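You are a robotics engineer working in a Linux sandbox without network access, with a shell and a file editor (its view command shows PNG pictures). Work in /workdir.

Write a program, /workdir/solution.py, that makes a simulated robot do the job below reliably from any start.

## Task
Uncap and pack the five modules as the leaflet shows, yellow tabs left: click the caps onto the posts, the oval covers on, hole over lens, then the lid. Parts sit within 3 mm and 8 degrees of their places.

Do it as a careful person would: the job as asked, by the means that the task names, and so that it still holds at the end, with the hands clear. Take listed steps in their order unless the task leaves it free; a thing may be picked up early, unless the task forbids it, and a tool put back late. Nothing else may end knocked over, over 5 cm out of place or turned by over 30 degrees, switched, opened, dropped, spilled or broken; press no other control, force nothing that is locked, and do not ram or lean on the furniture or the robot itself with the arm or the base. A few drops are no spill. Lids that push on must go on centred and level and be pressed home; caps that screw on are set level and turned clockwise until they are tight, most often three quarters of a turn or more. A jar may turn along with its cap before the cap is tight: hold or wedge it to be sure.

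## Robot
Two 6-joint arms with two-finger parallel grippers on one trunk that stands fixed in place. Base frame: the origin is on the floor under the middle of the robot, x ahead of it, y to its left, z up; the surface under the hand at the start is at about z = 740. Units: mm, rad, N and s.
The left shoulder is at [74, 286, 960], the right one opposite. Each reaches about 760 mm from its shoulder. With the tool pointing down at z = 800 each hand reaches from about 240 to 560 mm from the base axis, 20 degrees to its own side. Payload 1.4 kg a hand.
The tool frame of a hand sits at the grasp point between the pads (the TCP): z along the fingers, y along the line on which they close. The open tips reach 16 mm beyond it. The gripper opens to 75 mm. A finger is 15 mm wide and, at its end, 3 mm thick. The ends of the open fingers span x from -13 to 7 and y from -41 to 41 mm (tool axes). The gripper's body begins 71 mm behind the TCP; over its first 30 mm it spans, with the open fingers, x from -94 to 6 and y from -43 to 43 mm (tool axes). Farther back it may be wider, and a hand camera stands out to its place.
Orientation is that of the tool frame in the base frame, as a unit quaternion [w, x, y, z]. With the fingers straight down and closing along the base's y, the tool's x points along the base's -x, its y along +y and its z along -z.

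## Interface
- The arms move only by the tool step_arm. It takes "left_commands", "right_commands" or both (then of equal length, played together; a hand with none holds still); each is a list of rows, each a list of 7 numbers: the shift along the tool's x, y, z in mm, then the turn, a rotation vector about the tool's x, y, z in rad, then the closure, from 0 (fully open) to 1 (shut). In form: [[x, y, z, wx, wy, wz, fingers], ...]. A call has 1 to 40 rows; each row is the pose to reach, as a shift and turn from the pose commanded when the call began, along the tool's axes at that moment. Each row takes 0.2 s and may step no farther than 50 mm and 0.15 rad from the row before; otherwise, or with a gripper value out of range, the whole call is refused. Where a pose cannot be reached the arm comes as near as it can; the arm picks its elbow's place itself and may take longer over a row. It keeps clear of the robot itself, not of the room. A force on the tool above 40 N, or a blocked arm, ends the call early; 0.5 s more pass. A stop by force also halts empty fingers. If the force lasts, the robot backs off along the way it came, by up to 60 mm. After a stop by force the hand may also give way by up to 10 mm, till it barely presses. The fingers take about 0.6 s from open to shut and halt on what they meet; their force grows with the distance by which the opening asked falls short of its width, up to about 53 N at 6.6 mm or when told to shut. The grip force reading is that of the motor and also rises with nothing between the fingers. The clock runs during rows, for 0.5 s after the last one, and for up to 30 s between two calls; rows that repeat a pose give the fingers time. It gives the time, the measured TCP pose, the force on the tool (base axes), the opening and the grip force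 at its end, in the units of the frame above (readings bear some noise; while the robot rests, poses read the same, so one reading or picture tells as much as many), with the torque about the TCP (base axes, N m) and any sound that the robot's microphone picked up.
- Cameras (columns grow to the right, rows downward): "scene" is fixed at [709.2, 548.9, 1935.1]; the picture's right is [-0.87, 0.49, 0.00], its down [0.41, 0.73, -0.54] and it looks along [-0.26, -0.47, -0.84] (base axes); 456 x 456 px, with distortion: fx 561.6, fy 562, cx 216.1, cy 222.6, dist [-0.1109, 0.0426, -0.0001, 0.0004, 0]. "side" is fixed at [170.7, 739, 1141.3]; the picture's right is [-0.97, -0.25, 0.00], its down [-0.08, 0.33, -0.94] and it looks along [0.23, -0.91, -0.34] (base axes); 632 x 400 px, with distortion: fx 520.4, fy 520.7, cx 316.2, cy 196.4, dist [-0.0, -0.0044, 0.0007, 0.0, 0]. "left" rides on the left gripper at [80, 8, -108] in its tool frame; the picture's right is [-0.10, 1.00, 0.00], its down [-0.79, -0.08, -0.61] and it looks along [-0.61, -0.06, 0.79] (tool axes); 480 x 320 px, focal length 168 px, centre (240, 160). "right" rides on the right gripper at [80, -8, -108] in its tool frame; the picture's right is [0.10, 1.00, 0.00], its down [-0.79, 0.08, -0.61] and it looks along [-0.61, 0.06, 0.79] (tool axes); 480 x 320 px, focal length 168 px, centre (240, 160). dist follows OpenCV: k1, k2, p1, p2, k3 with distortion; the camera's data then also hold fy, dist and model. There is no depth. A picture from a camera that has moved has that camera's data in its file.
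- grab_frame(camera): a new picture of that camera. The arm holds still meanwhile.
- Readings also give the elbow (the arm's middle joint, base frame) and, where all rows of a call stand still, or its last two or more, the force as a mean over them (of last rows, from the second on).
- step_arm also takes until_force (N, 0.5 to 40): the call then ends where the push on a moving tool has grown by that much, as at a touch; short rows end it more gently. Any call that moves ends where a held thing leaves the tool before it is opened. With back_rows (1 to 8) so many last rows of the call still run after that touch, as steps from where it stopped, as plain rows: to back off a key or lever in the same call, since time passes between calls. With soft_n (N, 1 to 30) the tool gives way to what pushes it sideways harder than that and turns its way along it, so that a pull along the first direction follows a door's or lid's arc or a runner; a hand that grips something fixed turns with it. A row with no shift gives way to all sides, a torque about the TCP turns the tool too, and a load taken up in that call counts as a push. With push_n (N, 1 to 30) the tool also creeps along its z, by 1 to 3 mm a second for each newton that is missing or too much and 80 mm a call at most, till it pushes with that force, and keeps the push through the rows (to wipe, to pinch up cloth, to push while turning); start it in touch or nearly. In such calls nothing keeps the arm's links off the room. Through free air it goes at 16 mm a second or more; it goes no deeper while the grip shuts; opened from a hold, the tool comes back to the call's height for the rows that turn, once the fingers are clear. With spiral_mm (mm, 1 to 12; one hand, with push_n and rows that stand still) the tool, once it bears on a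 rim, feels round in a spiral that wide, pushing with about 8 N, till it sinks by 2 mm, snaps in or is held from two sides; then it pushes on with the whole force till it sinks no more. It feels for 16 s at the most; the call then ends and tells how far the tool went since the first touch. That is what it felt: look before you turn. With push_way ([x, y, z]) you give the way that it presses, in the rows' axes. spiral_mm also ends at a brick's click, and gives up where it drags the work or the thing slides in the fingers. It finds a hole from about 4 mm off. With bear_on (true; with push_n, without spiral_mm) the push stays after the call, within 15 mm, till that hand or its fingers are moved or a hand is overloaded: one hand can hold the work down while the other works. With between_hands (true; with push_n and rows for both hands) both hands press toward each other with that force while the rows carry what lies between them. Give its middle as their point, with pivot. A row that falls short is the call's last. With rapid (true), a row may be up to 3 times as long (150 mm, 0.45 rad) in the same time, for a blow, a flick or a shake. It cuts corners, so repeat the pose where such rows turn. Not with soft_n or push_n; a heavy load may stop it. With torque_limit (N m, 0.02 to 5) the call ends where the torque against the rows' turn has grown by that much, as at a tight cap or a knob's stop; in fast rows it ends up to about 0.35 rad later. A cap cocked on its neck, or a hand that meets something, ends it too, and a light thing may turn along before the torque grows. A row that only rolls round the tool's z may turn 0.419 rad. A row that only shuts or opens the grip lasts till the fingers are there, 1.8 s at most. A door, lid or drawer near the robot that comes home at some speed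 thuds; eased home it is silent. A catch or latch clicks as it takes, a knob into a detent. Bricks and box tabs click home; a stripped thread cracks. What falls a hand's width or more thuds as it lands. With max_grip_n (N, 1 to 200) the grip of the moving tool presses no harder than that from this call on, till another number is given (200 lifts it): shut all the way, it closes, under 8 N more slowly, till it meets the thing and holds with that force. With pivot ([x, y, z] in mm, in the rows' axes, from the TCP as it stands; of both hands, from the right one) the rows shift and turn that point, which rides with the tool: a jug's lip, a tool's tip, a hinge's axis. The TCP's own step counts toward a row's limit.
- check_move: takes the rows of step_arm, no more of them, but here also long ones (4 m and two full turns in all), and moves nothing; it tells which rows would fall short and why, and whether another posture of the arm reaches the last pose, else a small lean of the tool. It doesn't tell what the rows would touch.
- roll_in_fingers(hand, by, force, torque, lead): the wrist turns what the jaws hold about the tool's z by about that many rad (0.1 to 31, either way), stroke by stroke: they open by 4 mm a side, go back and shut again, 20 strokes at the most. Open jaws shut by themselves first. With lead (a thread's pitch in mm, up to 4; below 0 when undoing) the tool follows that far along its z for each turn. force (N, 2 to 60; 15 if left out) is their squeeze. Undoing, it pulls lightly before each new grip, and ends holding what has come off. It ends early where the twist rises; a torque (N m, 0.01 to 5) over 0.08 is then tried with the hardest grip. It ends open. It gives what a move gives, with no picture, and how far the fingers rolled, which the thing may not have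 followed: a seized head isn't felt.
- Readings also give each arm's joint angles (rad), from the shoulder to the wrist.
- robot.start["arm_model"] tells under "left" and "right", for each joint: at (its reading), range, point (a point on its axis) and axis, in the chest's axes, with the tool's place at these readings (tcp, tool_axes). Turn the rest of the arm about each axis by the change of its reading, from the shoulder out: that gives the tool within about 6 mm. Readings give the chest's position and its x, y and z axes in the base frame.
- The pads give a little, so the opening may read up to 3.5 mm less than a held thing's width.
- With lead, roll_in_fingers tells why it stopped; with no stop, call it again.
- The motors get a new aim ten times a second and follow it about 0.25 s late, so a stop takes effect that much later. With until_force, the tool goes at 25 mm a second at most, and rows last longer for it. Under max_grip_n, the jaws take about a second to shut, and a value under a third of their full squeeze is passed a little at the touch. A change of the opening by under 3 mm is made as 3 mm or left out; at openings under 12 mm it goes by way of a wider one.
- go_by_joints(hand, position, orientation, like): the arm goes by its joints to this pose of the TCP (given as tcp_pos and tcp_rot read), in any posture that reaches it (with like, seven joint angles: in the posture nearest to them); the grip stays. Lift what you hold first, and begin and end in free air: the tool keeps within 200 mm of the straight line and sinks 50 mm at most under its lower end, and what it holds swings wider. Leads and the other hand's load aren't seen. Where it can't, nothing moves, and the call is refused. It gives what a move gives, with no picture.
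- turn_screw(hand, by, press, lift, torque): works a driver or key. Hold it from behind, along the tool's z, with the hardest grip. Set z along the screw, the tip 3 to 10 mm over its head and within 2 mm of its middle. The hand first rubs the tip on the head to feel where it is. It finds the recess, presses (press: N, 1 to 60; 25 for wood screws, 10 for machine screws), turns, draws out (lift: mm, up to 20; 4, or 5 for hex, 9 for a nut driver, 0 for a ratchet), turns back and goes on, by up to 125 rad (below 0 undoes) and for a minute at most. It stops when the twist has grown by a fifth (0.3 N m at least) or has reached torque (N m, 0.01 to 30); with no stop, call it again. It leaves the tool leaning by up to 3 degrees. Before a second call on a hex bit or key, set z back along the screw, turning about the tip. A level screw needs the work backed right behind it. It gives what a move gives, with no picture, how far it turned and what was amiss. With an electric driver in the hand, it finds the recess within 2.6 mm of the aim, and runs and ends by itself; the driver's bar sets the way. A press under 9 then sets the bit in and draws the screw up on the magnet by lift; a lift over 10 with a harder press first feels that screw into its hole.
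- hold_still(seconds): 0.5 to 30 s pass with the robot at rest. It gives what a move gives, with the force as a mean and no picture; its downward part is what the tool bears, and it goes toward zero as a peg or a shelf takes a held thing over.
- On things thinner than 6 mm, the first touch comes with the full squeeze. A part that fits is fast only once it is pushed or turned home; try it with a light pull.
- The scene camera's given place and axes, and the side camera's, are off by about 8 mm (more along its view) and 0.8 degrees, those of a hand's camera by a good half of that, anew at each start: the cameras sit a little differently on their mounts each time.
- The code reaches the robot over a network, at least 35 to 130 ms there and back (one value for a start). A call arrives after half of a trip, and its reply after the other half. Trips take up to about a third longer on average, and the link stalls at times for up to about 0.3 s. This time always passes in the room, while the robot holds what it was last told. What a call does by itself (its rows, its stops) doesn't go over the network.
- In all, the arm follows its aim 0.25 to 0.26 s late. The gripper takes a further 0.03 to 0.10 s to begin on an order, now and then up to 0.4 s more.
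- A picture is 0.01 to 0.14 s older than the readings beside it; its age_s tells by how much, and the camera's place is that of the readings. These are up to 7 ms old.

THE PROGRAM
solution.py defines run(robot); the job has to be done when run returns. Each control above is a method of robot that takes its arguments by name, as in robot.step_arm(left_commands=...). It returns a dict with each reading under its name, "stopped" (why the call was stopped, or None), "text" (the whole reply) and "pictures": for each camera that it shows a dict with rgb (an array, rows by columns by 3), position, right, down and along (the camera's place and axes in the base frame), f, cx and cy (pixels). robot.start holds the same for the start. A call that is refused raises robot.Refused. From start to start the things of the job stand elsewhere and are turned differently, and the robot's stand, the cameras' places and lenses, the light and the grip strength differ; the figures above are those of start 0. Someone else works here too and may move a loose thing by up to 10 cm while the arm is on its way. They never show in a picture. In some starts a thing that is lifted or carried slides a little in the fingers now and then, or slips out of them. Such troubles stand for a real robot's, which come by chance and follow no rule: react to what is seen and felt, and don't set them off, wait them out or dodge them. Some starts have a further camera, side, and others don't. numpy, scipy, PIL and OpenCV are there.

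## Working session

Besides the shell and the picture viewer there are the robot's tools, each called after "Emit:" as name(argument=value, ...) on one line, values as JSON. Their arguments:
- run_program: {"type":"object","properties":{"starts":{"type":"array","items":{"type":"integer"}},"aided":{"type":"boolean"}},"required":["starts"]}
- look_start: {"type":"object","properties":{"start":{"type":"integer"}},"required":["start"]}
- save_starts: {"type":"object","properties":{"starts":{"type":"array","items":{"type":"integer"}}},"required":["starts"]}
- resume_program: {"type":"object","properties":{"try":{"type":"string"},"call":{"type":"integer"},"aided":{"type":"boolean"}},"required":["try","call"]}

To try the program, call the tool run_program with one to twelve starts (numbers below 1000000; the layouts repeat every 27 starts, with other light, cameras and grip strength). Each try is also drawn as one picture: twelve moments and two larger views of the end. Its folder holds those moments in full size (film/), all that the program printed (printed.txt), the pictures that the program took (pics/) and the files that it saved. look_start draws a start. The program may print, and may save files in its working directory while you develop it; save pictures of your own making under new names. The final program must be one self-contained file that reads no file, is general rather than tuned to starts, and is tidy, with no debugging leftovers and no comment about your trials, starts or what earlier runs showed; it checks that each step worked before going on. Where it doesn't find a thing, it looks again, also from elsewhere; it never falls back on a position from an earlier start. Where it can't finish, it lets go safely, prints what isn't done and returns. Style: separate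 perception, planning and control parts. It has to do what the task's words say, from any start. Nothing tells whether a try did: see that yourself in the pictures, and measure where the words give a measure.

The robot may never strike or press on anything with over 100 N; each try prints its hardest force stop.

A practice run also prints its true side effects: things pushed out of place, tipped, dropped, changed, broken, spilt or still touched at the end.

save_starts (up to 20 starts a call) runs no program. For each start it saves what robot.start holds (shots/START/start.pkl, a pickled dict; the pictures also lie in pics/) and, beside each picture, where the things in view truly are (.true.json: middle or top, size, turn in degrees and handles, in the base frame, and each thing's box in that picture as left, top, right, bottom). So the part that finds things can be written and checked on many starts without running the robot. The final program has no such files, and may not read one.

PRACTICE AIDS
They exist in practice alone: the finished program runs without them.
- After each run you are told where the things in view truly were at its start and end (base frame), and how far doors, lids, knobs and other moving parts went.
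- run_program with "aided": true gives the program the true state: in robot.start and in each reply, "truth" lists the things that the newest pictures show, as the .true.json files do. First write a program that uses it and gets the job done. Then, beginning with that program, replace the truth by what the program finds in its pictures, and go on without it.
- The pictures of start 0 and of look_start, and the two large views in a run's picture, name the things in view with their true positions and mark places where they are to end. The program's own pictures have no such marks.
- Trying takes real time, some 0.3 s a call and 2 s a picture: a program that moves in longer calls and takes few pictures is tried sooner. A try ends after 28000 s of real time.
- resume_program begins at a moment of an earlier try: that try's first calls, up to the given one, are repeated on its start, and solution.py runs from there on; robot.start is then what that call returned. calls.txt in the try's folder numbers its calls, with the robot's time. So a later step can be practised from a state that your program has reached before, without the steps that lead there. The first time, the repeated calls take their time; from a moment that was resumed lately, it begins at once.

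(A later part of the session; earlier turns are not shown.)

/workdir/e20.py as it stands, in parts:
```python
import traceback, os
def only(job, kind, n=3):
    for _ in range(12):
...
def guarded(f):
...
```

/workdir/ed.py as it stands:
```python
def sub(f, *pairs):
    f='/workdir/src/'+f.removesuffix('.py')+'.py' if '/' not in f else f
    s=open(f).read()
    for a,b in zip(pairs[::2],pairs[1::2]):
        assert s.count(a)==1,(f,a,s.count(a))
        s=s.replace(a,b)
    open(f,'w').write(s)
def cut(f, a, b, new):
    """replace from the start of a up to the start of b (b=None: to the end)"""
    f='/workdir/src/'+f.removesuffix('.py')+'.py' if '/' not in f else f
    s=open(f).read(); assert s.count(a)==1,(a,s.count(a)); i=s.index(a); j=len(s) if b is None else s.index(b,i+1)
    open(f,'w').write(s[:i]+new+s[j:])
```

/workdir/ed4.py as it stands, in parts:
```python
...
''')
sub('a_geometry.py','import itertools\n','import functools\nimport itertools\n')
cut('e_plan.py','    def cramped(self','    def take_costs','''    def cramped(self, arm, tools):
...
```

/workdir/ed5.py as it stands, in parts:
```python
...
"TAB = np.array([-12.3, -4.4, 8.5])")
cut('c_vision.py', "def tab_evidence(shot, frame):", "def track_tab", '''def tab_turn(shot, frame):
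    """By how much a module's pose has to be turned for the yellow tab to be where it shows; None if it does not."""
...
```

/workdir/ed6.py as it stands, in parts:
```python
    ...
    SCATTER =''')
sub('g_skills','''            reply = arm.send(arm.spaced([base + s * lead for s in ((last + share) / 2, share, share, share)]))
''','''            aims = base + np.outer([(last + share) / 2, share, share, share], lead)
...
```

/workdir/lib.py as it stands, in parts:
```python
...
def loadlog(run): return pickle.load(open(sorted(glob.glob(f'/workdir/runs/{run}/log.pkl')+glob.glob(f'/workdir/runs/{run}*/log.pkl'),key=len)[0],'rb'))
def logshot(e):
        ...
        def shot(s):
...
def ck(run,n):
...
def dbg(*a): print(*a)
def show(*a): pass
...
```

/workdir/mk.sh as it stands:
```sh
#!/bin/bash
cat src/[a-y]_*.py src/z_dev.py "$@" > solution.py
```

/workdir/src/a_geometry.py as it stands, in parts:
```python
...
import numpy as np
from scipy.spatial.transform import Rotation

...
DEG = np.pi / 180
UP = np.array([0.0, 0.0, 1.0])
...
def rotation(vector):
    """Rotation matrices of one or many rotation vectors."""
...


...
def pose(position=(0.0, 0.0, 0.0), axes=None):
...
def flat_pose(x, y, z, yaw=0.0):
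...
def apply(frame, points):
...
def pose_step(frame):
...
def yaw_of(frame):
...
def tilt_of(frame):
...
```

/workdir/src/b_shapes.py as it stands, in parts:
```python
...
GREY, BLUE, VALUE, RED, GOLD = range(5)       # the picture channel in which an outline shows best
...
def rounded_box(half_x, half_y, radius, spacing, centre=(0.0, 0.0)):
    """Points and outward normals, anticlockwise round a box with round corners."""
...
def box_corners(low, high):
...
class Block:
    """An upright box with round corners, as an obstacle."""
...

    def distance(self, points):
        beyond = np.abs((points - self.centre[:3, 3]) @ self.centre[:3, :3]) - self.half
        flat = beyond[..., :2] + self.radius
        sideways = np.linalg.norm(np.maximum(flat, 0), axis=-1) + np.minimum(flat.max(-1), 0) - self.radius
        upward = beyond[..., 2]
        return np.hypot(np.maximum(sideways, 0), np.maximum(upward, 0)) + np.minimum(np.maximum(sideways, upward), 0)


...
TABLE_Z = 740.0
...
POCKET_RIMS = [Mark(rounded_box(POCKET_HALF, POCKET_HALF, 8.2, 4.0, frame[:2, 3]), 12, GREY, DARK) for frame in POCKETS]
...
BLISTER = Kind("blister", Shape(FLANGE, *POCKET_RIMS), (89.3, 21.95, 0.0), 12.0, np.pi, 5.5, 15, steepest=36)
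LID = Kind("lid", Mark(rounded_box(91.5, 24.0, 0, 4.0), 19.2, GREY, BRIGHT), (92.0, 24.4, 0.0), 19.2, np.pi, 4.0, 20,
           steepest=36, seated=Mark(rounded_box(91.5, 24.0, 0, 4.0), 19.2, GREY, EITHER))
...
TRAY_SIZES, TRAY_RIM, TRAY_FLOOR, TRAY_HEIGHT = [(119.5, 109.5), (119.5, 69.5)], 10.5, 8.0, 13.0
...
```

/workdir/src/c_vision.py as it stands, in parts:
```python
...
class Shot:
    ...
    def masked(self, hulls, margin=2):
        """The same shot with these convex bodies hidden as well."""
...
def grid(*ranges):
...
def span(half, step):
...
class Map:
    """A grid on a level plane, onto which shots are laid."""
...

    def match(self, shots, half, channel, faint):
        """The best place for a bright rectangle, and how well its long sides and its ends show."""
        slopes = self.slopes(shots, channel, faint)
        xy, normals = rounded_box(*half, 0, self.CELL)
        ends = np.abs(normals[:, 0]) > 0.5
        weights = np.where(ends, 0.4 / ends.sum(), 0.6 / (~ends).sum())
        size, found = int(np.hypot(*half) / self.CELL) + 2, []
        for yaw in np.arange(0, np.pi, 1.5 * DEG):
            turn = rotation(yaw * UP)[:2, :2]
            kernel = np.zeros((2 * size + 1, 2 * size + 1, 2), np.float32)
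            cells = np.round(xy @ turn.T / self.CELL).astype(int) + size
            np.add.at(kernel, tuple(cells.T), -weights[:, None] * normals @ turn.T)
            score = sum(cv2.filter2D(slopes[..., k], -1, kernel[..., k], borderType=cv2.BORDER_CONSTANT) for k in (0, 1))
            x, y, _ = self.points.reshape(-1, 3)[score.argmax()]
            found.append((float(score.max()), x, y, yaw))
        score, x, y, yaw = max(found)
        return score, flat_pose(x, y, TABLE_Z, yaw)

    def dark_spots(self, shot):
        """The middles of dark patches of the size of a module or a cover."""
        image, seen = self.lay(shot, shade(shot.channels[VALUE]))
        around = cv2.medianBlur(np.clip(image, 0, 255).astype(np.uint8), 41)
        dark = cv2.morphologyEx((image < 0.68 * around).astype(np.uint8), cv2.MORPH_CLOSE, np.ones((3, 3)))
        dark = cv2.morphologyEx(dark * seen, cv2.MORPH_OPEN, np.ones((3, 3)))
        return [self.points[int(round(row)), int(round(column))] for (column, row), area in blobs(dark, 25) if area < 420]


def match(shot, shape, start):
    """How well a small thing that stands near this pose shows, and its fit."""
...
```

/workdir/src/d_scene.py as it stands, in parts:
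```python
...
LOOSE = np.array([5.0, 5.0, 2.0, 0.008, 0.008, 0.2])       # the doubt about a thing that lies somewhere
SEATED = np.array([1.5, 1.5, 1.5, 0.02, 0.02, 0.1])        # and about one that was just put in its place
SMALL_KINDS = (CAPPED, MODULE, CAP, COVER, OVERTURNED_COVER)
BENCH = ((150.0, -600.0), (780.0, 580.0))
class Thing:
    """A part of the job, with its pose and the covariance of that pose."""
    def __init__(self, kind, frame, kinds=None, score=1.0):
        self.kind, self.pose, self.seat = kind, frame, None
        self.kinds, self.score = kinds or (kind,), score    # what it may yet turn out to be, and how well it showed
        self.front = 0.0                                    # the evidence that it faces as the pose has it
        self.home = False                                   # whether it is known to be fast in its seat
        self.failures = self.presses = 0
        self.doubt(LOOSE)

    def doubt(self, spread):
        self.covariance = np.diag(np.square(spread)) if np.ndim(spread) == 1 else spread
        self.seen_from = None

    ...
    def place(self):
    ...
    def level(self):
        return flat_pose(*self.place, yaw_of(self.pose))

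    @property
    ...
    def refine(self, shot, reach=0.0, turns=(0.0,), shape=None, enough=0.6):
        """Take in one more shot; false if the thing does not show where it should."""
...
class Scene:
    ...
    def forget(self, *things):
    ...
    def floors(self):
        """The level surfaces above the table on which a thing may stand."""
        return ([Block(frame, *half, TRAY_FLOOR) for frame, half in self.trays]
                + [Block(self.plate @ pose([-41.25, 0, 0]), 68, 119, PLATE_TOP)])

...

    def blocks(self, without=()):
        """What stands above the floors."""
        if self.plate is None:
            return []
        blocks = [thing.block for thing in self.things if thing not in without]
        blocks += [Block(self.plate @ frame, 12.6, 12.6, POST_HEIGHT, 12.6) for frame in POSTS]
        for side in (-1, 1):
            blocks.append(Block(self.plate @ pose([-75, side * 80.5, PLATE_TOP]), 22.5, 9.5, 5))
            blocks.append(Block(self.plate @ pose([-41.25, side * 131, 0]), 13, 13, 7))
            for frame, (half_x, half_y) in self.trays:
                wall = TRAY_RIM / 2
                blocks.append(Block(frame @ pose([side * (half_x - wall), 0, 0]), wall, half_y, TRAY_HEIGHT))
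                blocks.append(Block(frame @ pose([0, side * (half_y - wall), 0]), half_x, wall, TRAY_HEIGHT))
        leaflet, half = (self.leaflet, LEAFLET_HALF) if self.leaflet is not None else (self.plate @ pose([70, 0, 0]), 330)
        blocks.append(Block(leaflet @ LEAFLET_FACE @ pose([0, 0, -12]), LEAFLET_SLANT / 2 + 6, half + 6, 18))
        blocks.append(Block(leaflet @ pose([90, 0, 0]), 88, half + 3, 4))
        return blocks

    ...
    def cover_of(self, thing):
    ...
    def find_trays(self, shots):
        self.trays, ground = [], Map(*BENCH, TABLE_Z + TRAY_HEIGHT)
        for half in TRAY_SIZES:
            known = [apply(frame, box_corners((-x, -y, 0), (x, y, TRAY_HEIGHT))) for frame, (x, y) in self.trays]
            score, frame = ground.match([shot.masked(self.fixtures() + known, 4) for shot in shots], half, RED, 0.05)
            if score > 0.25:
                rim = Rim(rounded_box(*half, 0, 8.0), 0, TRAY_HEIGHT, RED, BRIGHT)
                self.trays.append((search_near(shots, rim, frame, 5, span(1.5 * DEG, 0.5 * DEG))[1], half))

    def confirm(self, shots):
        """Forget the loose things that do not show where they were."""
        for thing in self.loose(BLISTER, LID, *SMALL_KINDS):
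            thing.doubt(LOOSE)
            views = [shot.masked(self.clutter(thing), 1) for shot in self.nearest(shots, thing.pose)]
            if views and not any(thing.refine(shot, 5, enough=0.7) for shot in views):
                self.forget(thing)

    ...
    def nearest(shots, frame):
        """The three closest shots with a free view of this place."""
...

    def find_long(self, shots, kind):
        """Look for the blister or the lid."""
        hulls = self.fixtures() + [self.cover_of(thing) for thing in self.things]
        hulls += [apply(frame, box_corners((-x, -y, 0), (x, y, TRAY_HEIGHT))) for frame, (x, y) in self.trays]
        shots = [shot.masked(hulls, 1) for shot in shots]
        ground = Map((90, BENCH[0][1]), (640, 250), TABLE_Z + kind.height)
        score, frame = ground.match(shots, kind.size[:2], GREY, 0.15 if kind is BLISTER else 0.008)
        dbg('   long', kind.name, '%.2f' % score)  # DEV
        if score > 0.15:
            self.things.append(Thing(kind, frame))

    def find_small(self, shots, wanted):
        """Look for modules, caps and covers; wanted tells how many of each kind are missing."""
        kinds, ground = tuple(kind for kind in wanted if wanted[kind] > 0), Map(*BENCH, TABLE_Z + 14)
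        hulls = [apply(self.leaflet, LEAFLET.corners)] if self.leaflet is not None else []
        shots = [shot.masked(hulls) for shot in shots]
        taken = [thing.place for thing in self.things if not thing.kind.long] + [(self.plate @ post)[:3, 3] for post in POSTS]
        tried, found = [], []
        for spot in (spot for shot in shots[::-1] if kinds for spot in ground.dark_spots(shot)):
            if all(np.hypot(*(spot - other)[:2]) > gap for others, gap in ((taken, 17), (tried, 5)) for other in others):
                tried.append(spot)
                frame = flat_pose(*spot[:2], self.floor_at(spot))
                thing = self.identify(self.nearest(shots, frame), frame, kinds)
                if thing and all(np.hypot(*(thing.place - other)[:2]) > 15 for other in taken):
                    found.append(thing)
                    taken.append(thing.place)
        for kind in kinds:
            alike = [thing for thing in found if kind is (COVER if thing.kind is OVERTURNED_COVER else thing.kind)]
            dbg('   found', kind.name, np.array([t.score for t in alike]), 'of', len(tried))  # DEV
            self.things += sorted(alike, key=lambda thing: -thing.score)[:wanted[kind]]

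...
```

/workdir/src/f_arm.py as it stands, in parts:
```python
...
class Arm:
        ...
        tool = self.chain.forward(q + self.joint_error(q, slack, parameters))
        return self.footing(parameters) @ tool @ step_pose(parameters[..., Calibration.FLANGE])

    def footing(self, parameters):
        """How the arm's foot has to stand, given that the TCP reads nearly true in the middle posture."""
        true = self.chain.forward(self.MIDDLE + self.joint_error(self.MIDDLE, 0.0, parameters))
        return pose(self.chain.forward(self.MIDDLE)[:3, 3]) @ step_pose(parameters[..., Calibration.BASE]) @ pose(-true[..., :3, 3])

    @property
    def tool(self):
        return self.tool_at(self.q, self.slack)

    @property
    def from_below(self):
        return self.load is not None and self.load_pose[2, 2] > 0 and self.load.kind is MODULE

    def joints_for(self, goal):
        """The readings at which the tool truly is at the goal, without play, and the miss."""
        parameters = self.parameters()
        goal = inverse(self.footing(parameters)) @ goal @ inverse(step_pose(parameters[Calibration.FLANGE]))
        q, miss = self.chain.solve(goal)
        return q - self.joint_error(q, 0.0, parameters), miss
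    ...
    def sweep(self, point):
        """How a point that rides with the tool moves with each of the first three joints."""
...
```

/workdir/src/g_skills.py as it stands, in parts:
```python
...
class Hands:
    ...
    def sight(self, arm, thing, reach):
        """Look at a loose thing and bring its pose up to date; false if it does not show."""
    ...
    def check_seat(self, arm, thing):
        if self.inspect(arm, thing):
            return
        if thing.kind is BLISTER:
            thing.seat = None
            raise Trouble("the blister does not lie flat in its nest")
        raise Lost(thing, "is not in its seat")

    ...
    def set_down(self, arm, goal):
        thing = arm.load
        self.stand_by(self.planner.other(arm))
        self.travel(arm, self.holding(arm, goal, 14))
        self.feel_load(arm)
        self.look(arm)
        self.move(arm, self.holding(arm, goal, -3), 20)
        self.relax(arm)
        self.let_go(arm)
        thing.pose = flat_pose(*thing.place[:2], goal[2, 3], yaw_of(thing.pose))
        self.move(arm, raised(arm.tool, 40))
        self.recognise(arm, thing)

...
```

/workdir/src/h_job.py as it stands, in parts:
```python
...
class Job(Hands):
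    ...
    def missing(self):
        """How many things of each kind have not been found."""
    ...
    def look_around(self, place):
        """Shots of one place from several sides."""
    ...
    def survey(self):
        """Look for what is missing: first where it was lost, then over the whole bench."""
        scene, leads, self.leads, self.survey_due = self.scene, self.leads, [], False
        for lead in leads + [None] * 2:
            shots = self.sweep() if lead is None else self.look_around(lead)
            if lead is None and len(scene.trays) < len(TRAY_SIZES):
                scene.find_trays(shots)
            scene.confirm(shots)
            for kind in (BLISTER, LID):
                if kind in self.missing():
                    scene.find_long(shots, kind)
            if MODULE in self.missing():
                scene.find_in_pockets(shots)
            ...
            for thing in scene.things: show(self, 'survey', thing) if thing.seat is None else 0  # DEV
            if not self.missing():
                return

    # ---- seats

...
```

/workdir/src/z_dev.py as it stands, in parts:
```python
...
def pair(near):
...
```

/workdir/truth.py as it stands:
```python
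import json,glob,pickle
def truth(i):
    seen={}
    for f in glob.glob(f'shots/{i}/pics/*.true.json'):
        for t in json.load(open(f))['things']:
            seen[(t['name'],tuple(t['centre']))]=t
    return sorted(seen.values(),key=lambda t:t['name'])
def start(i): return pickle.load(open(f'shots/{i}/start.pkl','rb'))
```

View /workdir/v/a.png

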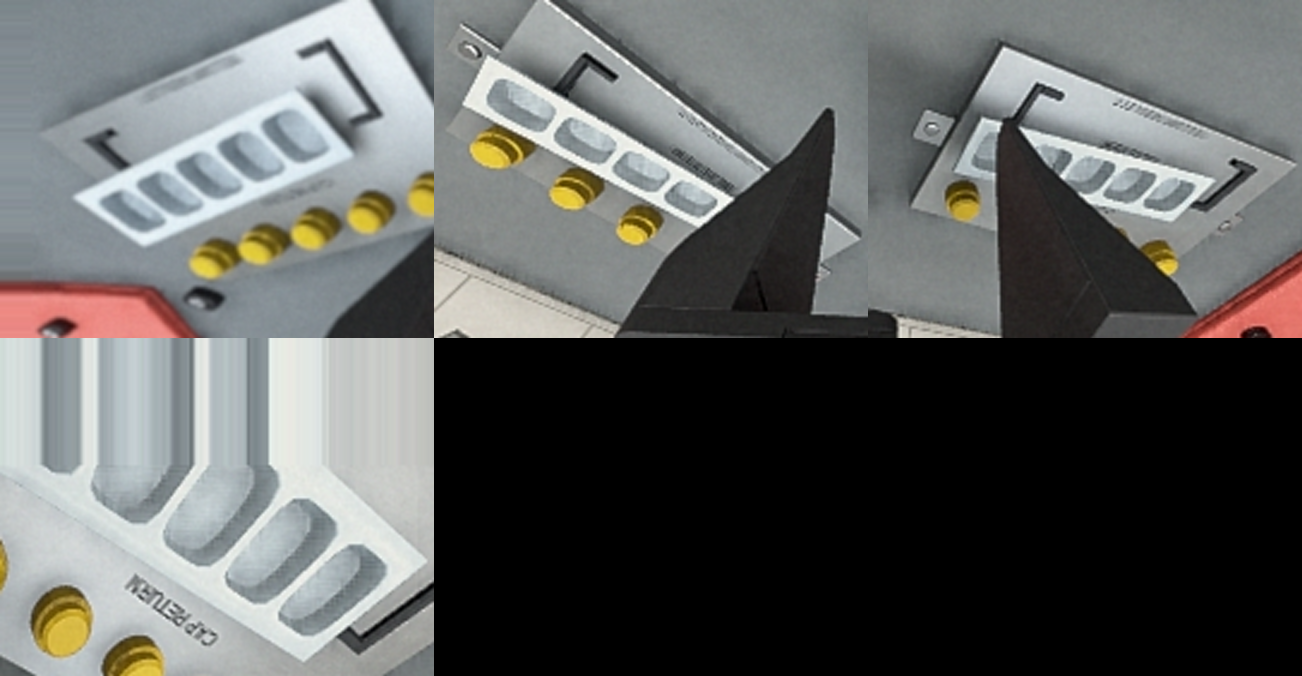

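```bash
cd /workdir; grep -h "long lid" runs/0[34]*/dev.txt | awk '{print $3}' | sort -n | tr '\n' ' '; echo; grep -h "long blister" runs/0[34]*/dev.txt | awk '{print $3}' | sort -n | tr '\n' ' '; sed -n '1,149p' src/b_shapes.py | grep -v '^\s*$' | sed -n '5,140p'
```

```text
0.36 0.38 0.38 0.41 0.41 0.44 0.50 0.50 0.50 0.52 0.52 0.52 0.53 0.53 0.54 0.54 0.54 0.54 0.55 0.55 0.56 0.56 0.57 
0.17 0.17 0.19 0.19 0.34 0.35 0.35 0.36 0.38 0.39 0.39 0.40 0.41 0.41 0.41 0.41 0.41 0.42 0.42 0.42 0.42 0.43 0.44 0.45 DARK, BRIGHT, EITHER = 1, -1, 0       # how the inside of an outline compares with the outside
def rounded_box(half_x, half_y, radius, spacing, centre=(0.0, 0.0)):
    """Points and outward normals, anticlockwise round a box with round corners."""
    points, normals = [], []
    for k in range(4):
        turn = rotation([0, 0, k * np.pi / 2])[:2, :2]
        a, b = ((half_x, half_y), (half_y, half_x))[k % 2]
        count = int(round(2 * (b - radius) / spacing))
        for y in (b - radius) * ((2 * np.arange(count) + 1) / max(count, 1) - 1):
            points.append(turn @ [a, y])
            normals.append(turn[:, 0])
        count = int(round(radius * np.pi / 2 / spacing))
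        for angle in (np.arange(count) + 0.5) / max(count, 1) * np.pi / 2:
            normal = np.array([np.cos(angle), np.sin(angle)])
            points.append(turn @ ([a - radius, b - radius] + radius * normal))
            normals.append(turn @ normal)
    return np.array(points) + centre, np.array(normals)
def circle(radius, spacing, centre=(0.0, 0.0)):
    return rounded_box(radius, radius, radius, spacing, centre)
def polygon(corners, spacing):
    points, normals = [], []
    for a, b in zip(np.array(corners), np.roll(corners, -1, axis=0)):
        length = np.linalg.norm(b - a)
        count = max(1, int(round(length / spacing)))
        points += [a + (b - a) * (k + 0.5) / count for k in range(count)]
        normals += [np.array([b[1] - a[1], a[0] - b[0]]) / length] * count
    return np.array(points), np.array(normals)
def stack(line, rings):
    """The points of a closed line at several heights; rings are pairs of inset and height."""
    xy, normals = line
    return np.array([np.column_stack([xy - inset * normals, np.full(len(xy), height)]) for inset, height in rings])
def box_corners(low, high):
    return np.array(list(itertools.product(*zip(low, high))), float)
class Part:
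    """Anything that shows edges: edges(eye) gives their points, tangents, channels and polarities."""
    channel, polarity = VALUE, DARK
    def edges(self, eye):
        points, tangents = self.outline(eye)
        return points, tangents, np.full(len(points), self.channel), np.full(len(points), self.polarity)
class Rim(Part):
    """The outline of a low prism, seen from above; with far_side, only that of its top."""
    def __init__(self, line, low, high, channel, polarity, far_side=False):
        (self.xy, self.normal), self.low, self.high = line, low, high
        self.channel, self.polarity, self.far_side = channel, polarity, far_side
        self.corners = stack(line, [(0, low), (0, high)]).reshape(-1, 3)
    def outline(self, eye):
        far = ((self.xy - eye[:2]) * self.normal).sum(1) > 0
        points = np.column_stack([self.xy, np.where(far, self.high, self.low)])
        keep = far | (not self.far_side)
        return points[keep], np.cross(UP, np.column_stack([self.normal, 0 * far]))[keep]
class Mark(Rim):
    """A flat outline, which shows only on the side that it faces."""
    def __init__(self, line, height, channel, polarity, facing=1):
        super().__init__(line, height, height, channel, polarity)
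        self.facing = facing
    def outline(self, eye):
        points, tangents = super().outline(eye)
        keep = self.facing * (eye[2] - self.high) > 0.25 * np.linalg.norm(points - eye, axis=1)
        return points[keep], self.facing * tangents[keep]
class Solid(Part):
    """A convex body; its outline is the hull of its corners as seen from the eye."""
    def __init__(self, corners, count=44, channel=VALUE, polarity=DARK):
        self.corners, self.count = np.reshape(corners, (-1, 3)), count
        self.channel, self.polarity = channel, polarity
    def flatten(self, eye, points):
        ahead = self.corners.mean(0) - eye
        right = np.cross(ahead, [0.31, 0.53, 0.79])
        axes = np.array([right, np.cross(right, ahead), ahead])
        local = (points - eye) @ (axes / np.linalg.norm(axes, axis=1, keepdims=True)).T
        return (np.linalg.norm(ahead) * local[:, :2] / np.maximum(local[:, 2:], 5.0)).astype(np.float32)
    def outline(self, eye):
        flat = self.flatten(eye, self.corners)
        order = cv2.convexHull(flat, returnPoints=False)[:, 0]
        order = np.r_[order, order[0]]
        way = np.r_[0, np.cumsum(np.linalg.norm(np.diff(flat[order], axis=0), axis=1))]
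        places = np.interp((np.arange(self.count) + 0.5) / self.count * way[-1], way, np.arange(len(way)))
        a, b = self.corners[order[places.astype(int)]], self.corners[order[places.astype(int) + 1]]
        return a + (b - a) * (places % 1)[:, None], (b - a) / np.linalg.norm(b - a, axis=1, keepdims=True)
    def overlaps(self, eye, points, margin=0.8):
        hull = cv2.convexHull(self.flatten(eye, self.corners))
        return np.array([cv2.pointPolygonTest(hull, (float(x), float(y)), True) > -margin
                         for x, y in self.flatten(eye, points)], bool)
class Sunk(Solid):
    """A body in a pocket. The pocket is dark, so the outline shows only against the flange."""
    def __init__(self, corners, flange):
        super().__init__(corners, 70)
        self.flange = flange
    def outline(self, eye):
        points, tangents = super().outline(eye)
        behind = eye + (points - eye) * (eye[2] - self.flange) / (eye[2] - points[:, 2:])
        keep = (Block(np.eye(4), POCKET_HALF, POCKET_HALF, 40, 8.2).distance(behind + UP) > 1.5) & (points[:, 2] > self.flange)
        return points[keep], tangents[keep]
class Shape:
    """Parts that belong together; of several solids, only the common outline counts."""
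    def __init__(self, *parts):
        self.parts = parts
        self.corners = np.vstack([part.corners for part in parts])
    def edges(self, eye):
        solids = [part for part in self.parts if isinstance(part, Solid)]
        found = []
        for part in self.parts:
            edges = part.edges(eye)
            for other in solids if part in solids else ():
                if other is not part:
                    free = ~other.overlaps(eye, edges[0])
                    edges = [values[free] for values in edges]
```

```bash
cd /workdir; cat > ed7.py <<'E'
from ed import *
cut('c_vision','    def match(self, shots, half, channel, faint):','        size, found','''    def match(self, shots, half, channel, faint, holes=()):
        """The best place for a bright rectangle with dark holes, and how well its long sides, ends and holes show."""
        slopes = self.slopes(shots, channel, faint)
        xy, normals = rounded_box(*half, 0, self.CELL)
        ends = np.abs(normals[:, 0]) > 0.5
        weights = np.where(ends, 0.4 / ends.sum(), 0.6 / (~ends).sum()) / (1 + bool(holes))
        for hole in holes:
            xy, normals = np.vstack([xy, hole.xy]), np.vstack([normals, -hole.normal])
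            weights = np.r_[weights, np.full(len(hole.xy), 0.5 / len(holes) / len(hole.xy))]
''')
cut('d_scene','    def find_long(self, shots, kind):','    def find_small','''    def find_long(self, shots, kind):
        """Look for the blister or the lid: on the bare table first, then on whatever it may have fallen on."""
        things = [self.cover_of(thing) for thing in self.things]
        fixtures = self.fixtures() + [block.corners for block in self.floors()]
        edges = [block.corners for block in self.tray_walls()] + self.fixtures()[1:] if kind is LID else []
        for hulls, floors, enough in ((things + fixtures, [0], 0.26), (things + edges, [0, 7, 14, 21], 0.19)):
            clear, found = [shot.masked(hulls, 1) for shot in shots], []
            for floor in floors:
                ground = Map((90, BENCH[0][1]), (680, 350), TABLE_Z + floor + kind.height)
                found.append(ground.match(clear, kind.size[:2], GREY, *((0.15, POCKET_RIMS) if kind is BLISTER else (0.008,))))
            score, frame = max(found, key=lambda pair: pair[0])
            dbg('   long', kind.name, np.array([f[0] for f in found]), frame[:2, 3], '%.0f' % (yaw_of(frame) / DEG))  # DEV
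            if score > enough:
                return self.things.append(Thing(kind, self.resting(kind, frame) if len(floors) > 1 else frame))

''')
sub('d_scene','''    def blocks(self, without=()):''','''    def resting(self, kind, frame):
        """The pose in which a long thing lies at this place, on whatever is under it."""
        xy = grid(span(kind.size[0] - 4, 4), span(kind.size[1] - 4, 4))
        columns = apply(frame, np.column_stack([xy, 0 * xy[:, 0]]))[:, None] + np.outer(np.arange(0.5, 40), UP)
        filled = np.any([block.distance(columns) < 0 for block in self.floors() + self.blocks()], axis=0)
        heights = (filled * np.arange(1, 41)).max(1)
        plane = linprog([1, 0, 0], -np.column_stack([np.ones(len(xy)), xy]), -heights, bounds=(None, None)).x
        return frame @ pose(plane[0] * UP, rotation([np.arctan(plane[2]), -np.arctan(plane[1]), 0]))

    def tray_walls(self):
        wall = TRAY_RIM / 2
        return [block for frame, (half_x, half_y) in self.trays for side in (-1, 1)
                for block in (Block(frame @ pose([side * (half_x - wall), 0, 0]), wall, half_y, TRAY_HEIGHT),
                              Block(frame @ pose([0, side * (half_y - wall), 0]), half_x, wall, TRAY_HEIGHT))]

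    def blocks(self, without=()):''',
'''            for frame, (half_x, half_y) in self.trays:
                wall = TRAY_RIM / 2
                blocks.append(Block(frame @ pose([side * (half_x - wall), 0, 0]), wall, half_y, TRAY_HEIGHT))
                blocks.append(Block(frame @ pose([0, side * (half_y - wall), 0]), half_x, wall, TRAY_HEIGHT))
''','','''        blocks = [thing.block for thing in self.things if thing not in without]
''','''        blocks = [thing.block for thing in self.things if thing not in without] + self.tray_walls()
''','''SEATED = np.array(''','''PROPPED = np.array([5.0, 5.0, 3.0, 0.1, 0.04, 0.2])         # about a long one that has fallen on something
SEATED = np.array(''',
'''        self.failures = self.presses = 0
        self.doubt(LOOSE)''','''        self.failures = self.presses = 0
        self.propped = kind.long and frame[2, 3] > TABLE_Z + 2
        self.doubt()''',
'''    def doubt(self, spread):
''','''    def doubt(self, spread=None):
        spread = spread if spread is not None else PROPPED if self.propped else LOOSE
''','''        return flat_pose(*self.place, yaw_of(self.pose))
''','''        """Its pose without the slight tilt that stems from errors of sight."""
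        return self.pose if self.propped and self.seat is None else flat_pose(*self.place, yaw_of(self.pose))
''','''            thing.doubt(LOOSE)
            views''','''            thing.doubt()
            views''',
'''            known = [apply(frame, box_corners((-x, -y, 0), (x, y, TRAY_HEIGHT))) for frame, (x, y) in self.trays]
''','''            known = [Block(frame, x, y, TRAY_HEIGHT).corners for frame, (x, y) in self.trays]
''','''        return ([Block(frame, *half, TRAY_FLOOR) for frame, half in self.trays]''','''        return ([Block(frame, *half, TRAY_FLOOR) for frame, half in self.trays]''')
sub('d_scene','''        fixtures = self.fixtures() + [block.corners for block in self.floors()]
        edges = [block.corners for block in self.tray_walls()] + self.fixtures()[1:] if kind is LID else []
''','''        walls = [block.corners for block in self.tray_walls()]
        fixtures = self.fixtures() + walls + [block.corners for block in self.floors()]
        edges = walls + self.fixtures()[1:] if kind is LID else []
''')
sub('b_shapes','''    def distance(self, points):
        beyond''','''    @property
    def corners(self):
        return apply(self.centre, box_corners(-self.half, self.half))

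    def distance(self, points):
        beyond''')
sub('g_skills','''        thing.doubt(LOOSE)
''','''        thing.doubt()
''','''        thing.pose = flat_pose(*thing.place[:2], goal[2, 3], yaw_of(thing.pose))
''','''        thing.pose, thing.propped = flat_pose(*thing.place[:2], goal[2, 3], yaw_of(thing.pose)), False
''')
sub('h_job','''                thing.seat = None
                raise''','''                thing.seat, thing.propped = None, thing.kind.long
                raise''')
sub('g_skills','''            thing.seat = None
''','''            thing.seat, thing.propped = None, True
''')
sub('a_geometry','from scipy.spatial','from scipy.optimize import linprog\nfrom scipy.spatial')
E
python ed7.py; cat > q5.py <<'E'
from lib import *
import time
def test(run,a,b,ckn,kinds):
    job=ck(run,ckn); sc=job.scene
    for t in sc.things: t.propped=False
    S=[logshot(e) for e in loadlog(run) if e['name']=='grab_frame' and a<e['n']<=b and e['args']['camera'] in('left','right')]
    sc.forget(*[t for t in sc.things if t.kind in kinds])
    for k in kinds:
        t0=time.time(); sc.find_long(S,k); t=sc.things[-1]; print(k.name,t.place,pose_step(t.pose)[3:]/DEG,tilt_of(t.pose)/DEG,'%.1fs'%(time.time()-t0))
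        for s in sc.nearest(S,t.pose): print('  ',t.refine(s,5),t.place,tilt_of(t.pose)/DEG,yaw_of(t.pose)/DEG)
test('043_start2',90,116,116,[BLISTER])
for s in (0,1,8,7):
    n=sorted(int(f.split('ck')[-1][:-4]) for f in glob.glob(f'runs/043_start{s}/ck*.pkl'))[1]
    job=ck(f'043_start{s}',n); sc=job.scene; sc.things=[]
    S=[logshot(e) for e in loadlog(f'043_start{s}') if e['name']=='grab_frame' and n-24<e['n']<=n]
    sc.find_long(S,BLISTER); sc.find_long(S,LID); sc.find_long(S,LID); sc.things=sc.things[:2]; sc.find_long(S,BLISTER)
E
python q5.py
```

```text
   long blister [0.08] [ 210. -418.] 90
   long blister [0.1  0.11 0.22 0.11] [414. -48.] 95
blister [414.   -48.   753.28] [-1.84  1.71 94.49] 2.236979063437723 30.0s
   True [414.54 -49.53 753.17] 1.982850892678818 93.68139554257345
   True [415.43 -47.03 752.6 ] 2.575007357803137 93.42786761804729
   long blister [0.39] [ 306. -142.] 86
   long lid [0.56] [ 298. -430.] 113
   long lid [0.26] [ 372. -344.] 90
   long lid [0.28 0.26 0.28 0.27] [ 372. -346.] 90
   long blister [0.05] [ 174. -482.] 90
   long blister [0.11 0.11 0.09 0.07] [ 430. -436.] 90
   long blister [0.33] [ 354. -410.] 87
   long lid [0.52] [ 264. -330.] 98
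   long lid [0.32] [ 526. -182.] 89
   long blister [0.07] [ 174. -450.] 90
   long blister [0.12 0.11 0.1  0.09] [434. 178.] 93
   long blister [0.3] [ 430. -126.] 86
   long lid [0.52] [ 354. -162.] 87
   long lid [0.26] [ 186. -528.] 90
   long lid [0.32 0.28 0.27 0.28] [484. 110.] 92
   long blister [0.08] [ 252. -424.] 0
   long blister [0.1  0.11 0.08 0.07] [452. 268.] 0
   long blister [0.32] [ 238. -186.] 113
   long lid [0.41] [ 256. -324.] 0
   long lid [0.27] [ 234. -530.] 178
   long blister [0.09] [ 232. -538.] 0
   long blister [0.11 0.09 0.08 0.08] [406. 254.] 111
```

```bash
cd /workdir; cat > ed8.py <<'E'
from ed import *
cut('c_vision','    def match(self, shots, half, channel, faint, holes=()):','    def dark_spots','''    def match(self, shots, half, channel, faint, holes=()):
        """The best place for a bright rectangle with dark holes, and how well both its halves show."""
        slopes = self.slopes(shots, channel, faint)
        xy, normals = rounded_box(*half, 0, self.CELL)
        ends = np.abs(normals[:, 0]) > 0.5
        weights = np.where(ends, 0.4 / ends.sum(), 0.6 / (~ends).sum()) / (1 + bool(holes))
        for hole in holes:
            xy, normals = np.vstack([xy, hole.xy]), np.vstack([normals, -hole.normal])
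            weights = np.r_[weights, np.full(len(hole.xy), 0.5 / len(holes) / len(hole.xy))]
        size, found = int(np.hypot(*half) / self.CELL) + 2, []
        for yaw in np.arange(0, np.pi, 1.5 * DEG):
            turn = rotation(yaw * UP)[:2, :2]
            kernels = np.zeros((2, 2 * size + 1, 2 * size + 1, 2), np.float32)
            cells = np.round(xy @ turn.T / self.CELL).astype(int) + size
            np.add.at(kernels, ((xy[:, 1] > 0) * 1, *cells.T), -weights[:, None] * normals @ turn.T)
            halves = [sum(cv2.filter2D(slopes[..., k], -1, kernel[..., k], borderType=cv2.BORDER_CONSTANT) for k in (0, 1))
                      for kernel in kernels]
            score = 2 * np.sqrt(np.maximum(halves[0], 0) * np.maximum(halves[1], 0))
            x, y, _ = self.points.reshape(-1, 3)[score.argmax()]
            found.append((float(score.max()), x, y, yaw))
        score, x, y, yaw = max(found)
        return score, flat_pose(x, y, TABLE_Z, yaw)

''')
sub('d_scene','''[0], 0.26), (things + edges, [0, 7, 14, 21], 0.19)):''','''[0], 0.28), (things + edges, [0, 7, 14, 21], 0.22)):''','''            if score > enough:''','''            if score > (enough if kind is LID else 0.16):''')
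E
python ed8.py; python q5.py; cat > q6.py <<'E'
from lib import *
for s in (0,1,8,7,2):
    n=sorted(int(f.split('ck')[-1][:-4]) for f in glob.glob(f'runs/043_start{s}/ck*.pkl'))[1]
    job=ck(f'043_start{s}',n); sc=job.scene; sc.things=[]; old=sc.trays
    S=[logshot(e) for e in loadlog(f'043_start{s}') if e['name']=='grab_frame' and n-24<e['n']<=n]
    sc.find_trays(S); print([np.abs(a[0]-b[0]).max().round(2) for a,b in zip(old,sc.trays)],len(sc.trays))
E
python q6.py
```

```text
   long blister [0.06] [ 208. -418.] 90
   long blister [0.1  0.11 0.22 0.11] [414. -48.] 95
blister [414.   -48.   753.28] [-1.84  1.71 94.49] 2.236979063437723 53.9s
   True [414.54 -49.53 753.17] 1.982850892678818 93.68139554257345
   True [415.43 -47.03 752.6 ] 2.575007357803137 93.42786761804729
   long blister [0.39] [ 306. -142.] 86
   long lid [0.56] [ 298. -430.] 113
   long lid [0.2] [ 344. -356.] 110
   long lid [0.26 0.23 0.23 0.24] [ 386. -102.] 90
   long blister [0.05] [ 172. -550.] 89
   long blister [0.09 0.1  0.08 0.06] [ 430. -436.] 90
   long blister [0.33] [ 354. -410.] 87
   long lid [0.52] [ 264. -330.] 98
   long lid [0.32] [ 526. -182.] 89
   long blister [0.07] [ 174. -450.] 90
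   long blister [0.1  0.1  0.09 0.07] [434. 178.] 93
   long blister [0.3] [ 430. -126.] 86
   long lid [0.52] [ 354. -162.] 87
   long lid [0.25] [ 538. -384.] 178
   long lid [0.31 0.28 0.26 0.27] [484. 110.] 92
   long blister [0.07] [ 252. -424.] 0
   long blister [0.09 0.09 0.08 0.06] [ 604. -200.] 90
   long blister [0.32] [ 238. -186.] 113
   long lid [0.41] [ 256. -324.] 0
   long lid [0.25] [ 234. -530.] 178
   long lid [0.29 0.25 0.26 0.27] [336. -50.] 92
   long blister [0.07] [ 400. -570.] 0
   long blister [0.1  0.08 0.06 0.06] [422. -46.] 90
[np.float64(0.0), np.float64(1.0)] 2
[np.float64(1.0), np.float64(0.01)] 2
[np.float64(0.0), np.float64(0.0)] 2
[np.float64(0.0), np.float64(0.0)] 2
[np.float64(0.02), np.float64(0.76)] 2
```

```bash
cd /workdir; cat > ed9.py <<'E'
from ed import *
cut('c_vision','    def match(self, shots, half, channel, faint, holes=()):','    def dark_spots','''    def match(self, shots, half, channel, faint, holes=(), border=0.0):
        """The best place, away from the border, for a bright rectangle with dark holes, and how well it shows."""
        slopes = self.slopes(shots, channel, faint)
        xy, normals = rounded_box(*half, 0, self.CELL)
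        ends = np.abs(normals[:, 0]) > 0.5
        weights = np.where(ends, 0.4 / ends.sum(), 0.6 / (~ends).sum()) / (1 + bool(holes))
        for hole in holes:
            xy, normals = np.vstack([xy, hole.xy]), np.vstack([normals, -hole.normal])
            weights = np.r_[weights, np.full(len(hole.xy), 0.5 / len(holes) / len(hole.xy))]
        allowed = np.minimum(self.points - self.points[0, 0], self.points[-1, -1] - self.points)[..., :2].min(-1) >= border
        size, found = int(np.hypot(*half) / self.CELL) + 2, []
        for yaw in np.arange(0, np.pi, 1.5 * DEG):
            turn = rotation(yaw * UP)[:2, :2]
            kernel = np.zeros((2 * size + 1, 2 * size + 1, 2), np.float32)
            cells = np.round(xy @ turn.T / self.CELL).astype(int) + size
            np.add.at(kernel, tuple(cells.T), -weights[:, None] * normals @ turn.T)
            score = allowed * sum(cv2.filter2D(slopes[..., k], -1, kernel[..., k], borderType=cv2.BORDER_CONSTANT) for k in (0, 1))
            x, y, _ = self.points.reshape(-1, 3)[score.argmax()]
            found.append((float(score.max()), x, y, yaw))
        score, x, y, yaw = max(found)
        return score, flat_pose(x, y, TABLE_Z, yaw)

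''')
cut('d_scene','    def find_long(self, shots, kind):','    def find_small','''    def find_long(self, shots, kind, lead=None):
        """Look for the blister or the lid on the bare table, then on whatever it may have fallen on at the lead."""
        things, walls = [self.cover_of(thing) for thing in self.things], [block.corners for block in self.tray_walls()]
        look = (0.15, POCKET_RIMS) if kind is BLISTER else (0.008, ())
        clear = [shot.masked(things + walls + self.fixtures() + [block.corners for block in self.floors()], 1) for shot in shots]
        score, frame = Map((90, BENCH[0][1]), (680, 350), TABLE_Z + kind.height).match(clear, kind.size[:2], GREY, *look)
        dbg('   long', kind.name, '%.2f' % score, frame[:2, 3], '%.0f' % (yaw_of(frame) / DEG))  # DEV
        if score > (0.2 if kind is BLISTER else 0.33):
            self.things.append(Thing(kind, frame))
        elif lead is not None:
            clear = [shot.masked(things + (walls + self.fixtures()[1:]) * (kind is LID), 1) for shot in shots]
            maps = [Map(lead[:2] - 150, lead[:2] + 150, TABLE_Z + floor + kind.height) for floor in (0, 7, 14, 21)]
            score, frame = max((ground.match(clear, kind.size[:2], GREY, *look, 100) for ground in maps), key=lambda pair: pair[0])
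            dbg('   long near', kind.name, '%.2f' % score, frame[:2, 3], '%.0f' % (yaw_of(frame) / DEG))  # DEV
            if score > 0.16:
                self.things.append(Thing(kind, self.resting(kind, frame)))

''')
sub('h_job','''        scene, leads, self.leads, self.survey_due = self.scene, self.leads, [], False
        for lead in leads + [None] * 2:
            shots = self.sweep() if lead is None else self.look_around(lead)
''','''        scene, self.survey_due = self.scene, False
        for lead in self.leads[-2:] + [None] * 2:
            shots = self.sweep() if lead is None else self.look_around(lead)
''','scene.find_long(shots, kind)','scene.find_long(shots, kind, lead)','''            if not self.missing():
                return
''','''            if not self.missing():
                self.leads = []
                return
''')
E
python ed9.py; sed -i 's/sc.find_long(S,k)/sc.find_long(S,k,np.array([400,-30,800.]))/; /^for s in/,$d' q5.py; python q5.py; ./mk.sh e20.py; python -c "import solution"
```

```text
   long blister 0.08 [ 210. -418.] 90
   long near blister 0.22 [414. -48.] 95
blister [414.   -48.   753.28] [-1.84  1.71 94.49] 2.236979063437723 12.6s
   True [414.54 -49.53 753.17] 1.982850892678818 93.68139554257345
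   True [415.43 -47.03 752.6 ] 2.575007357803137 93.42786761804729
```

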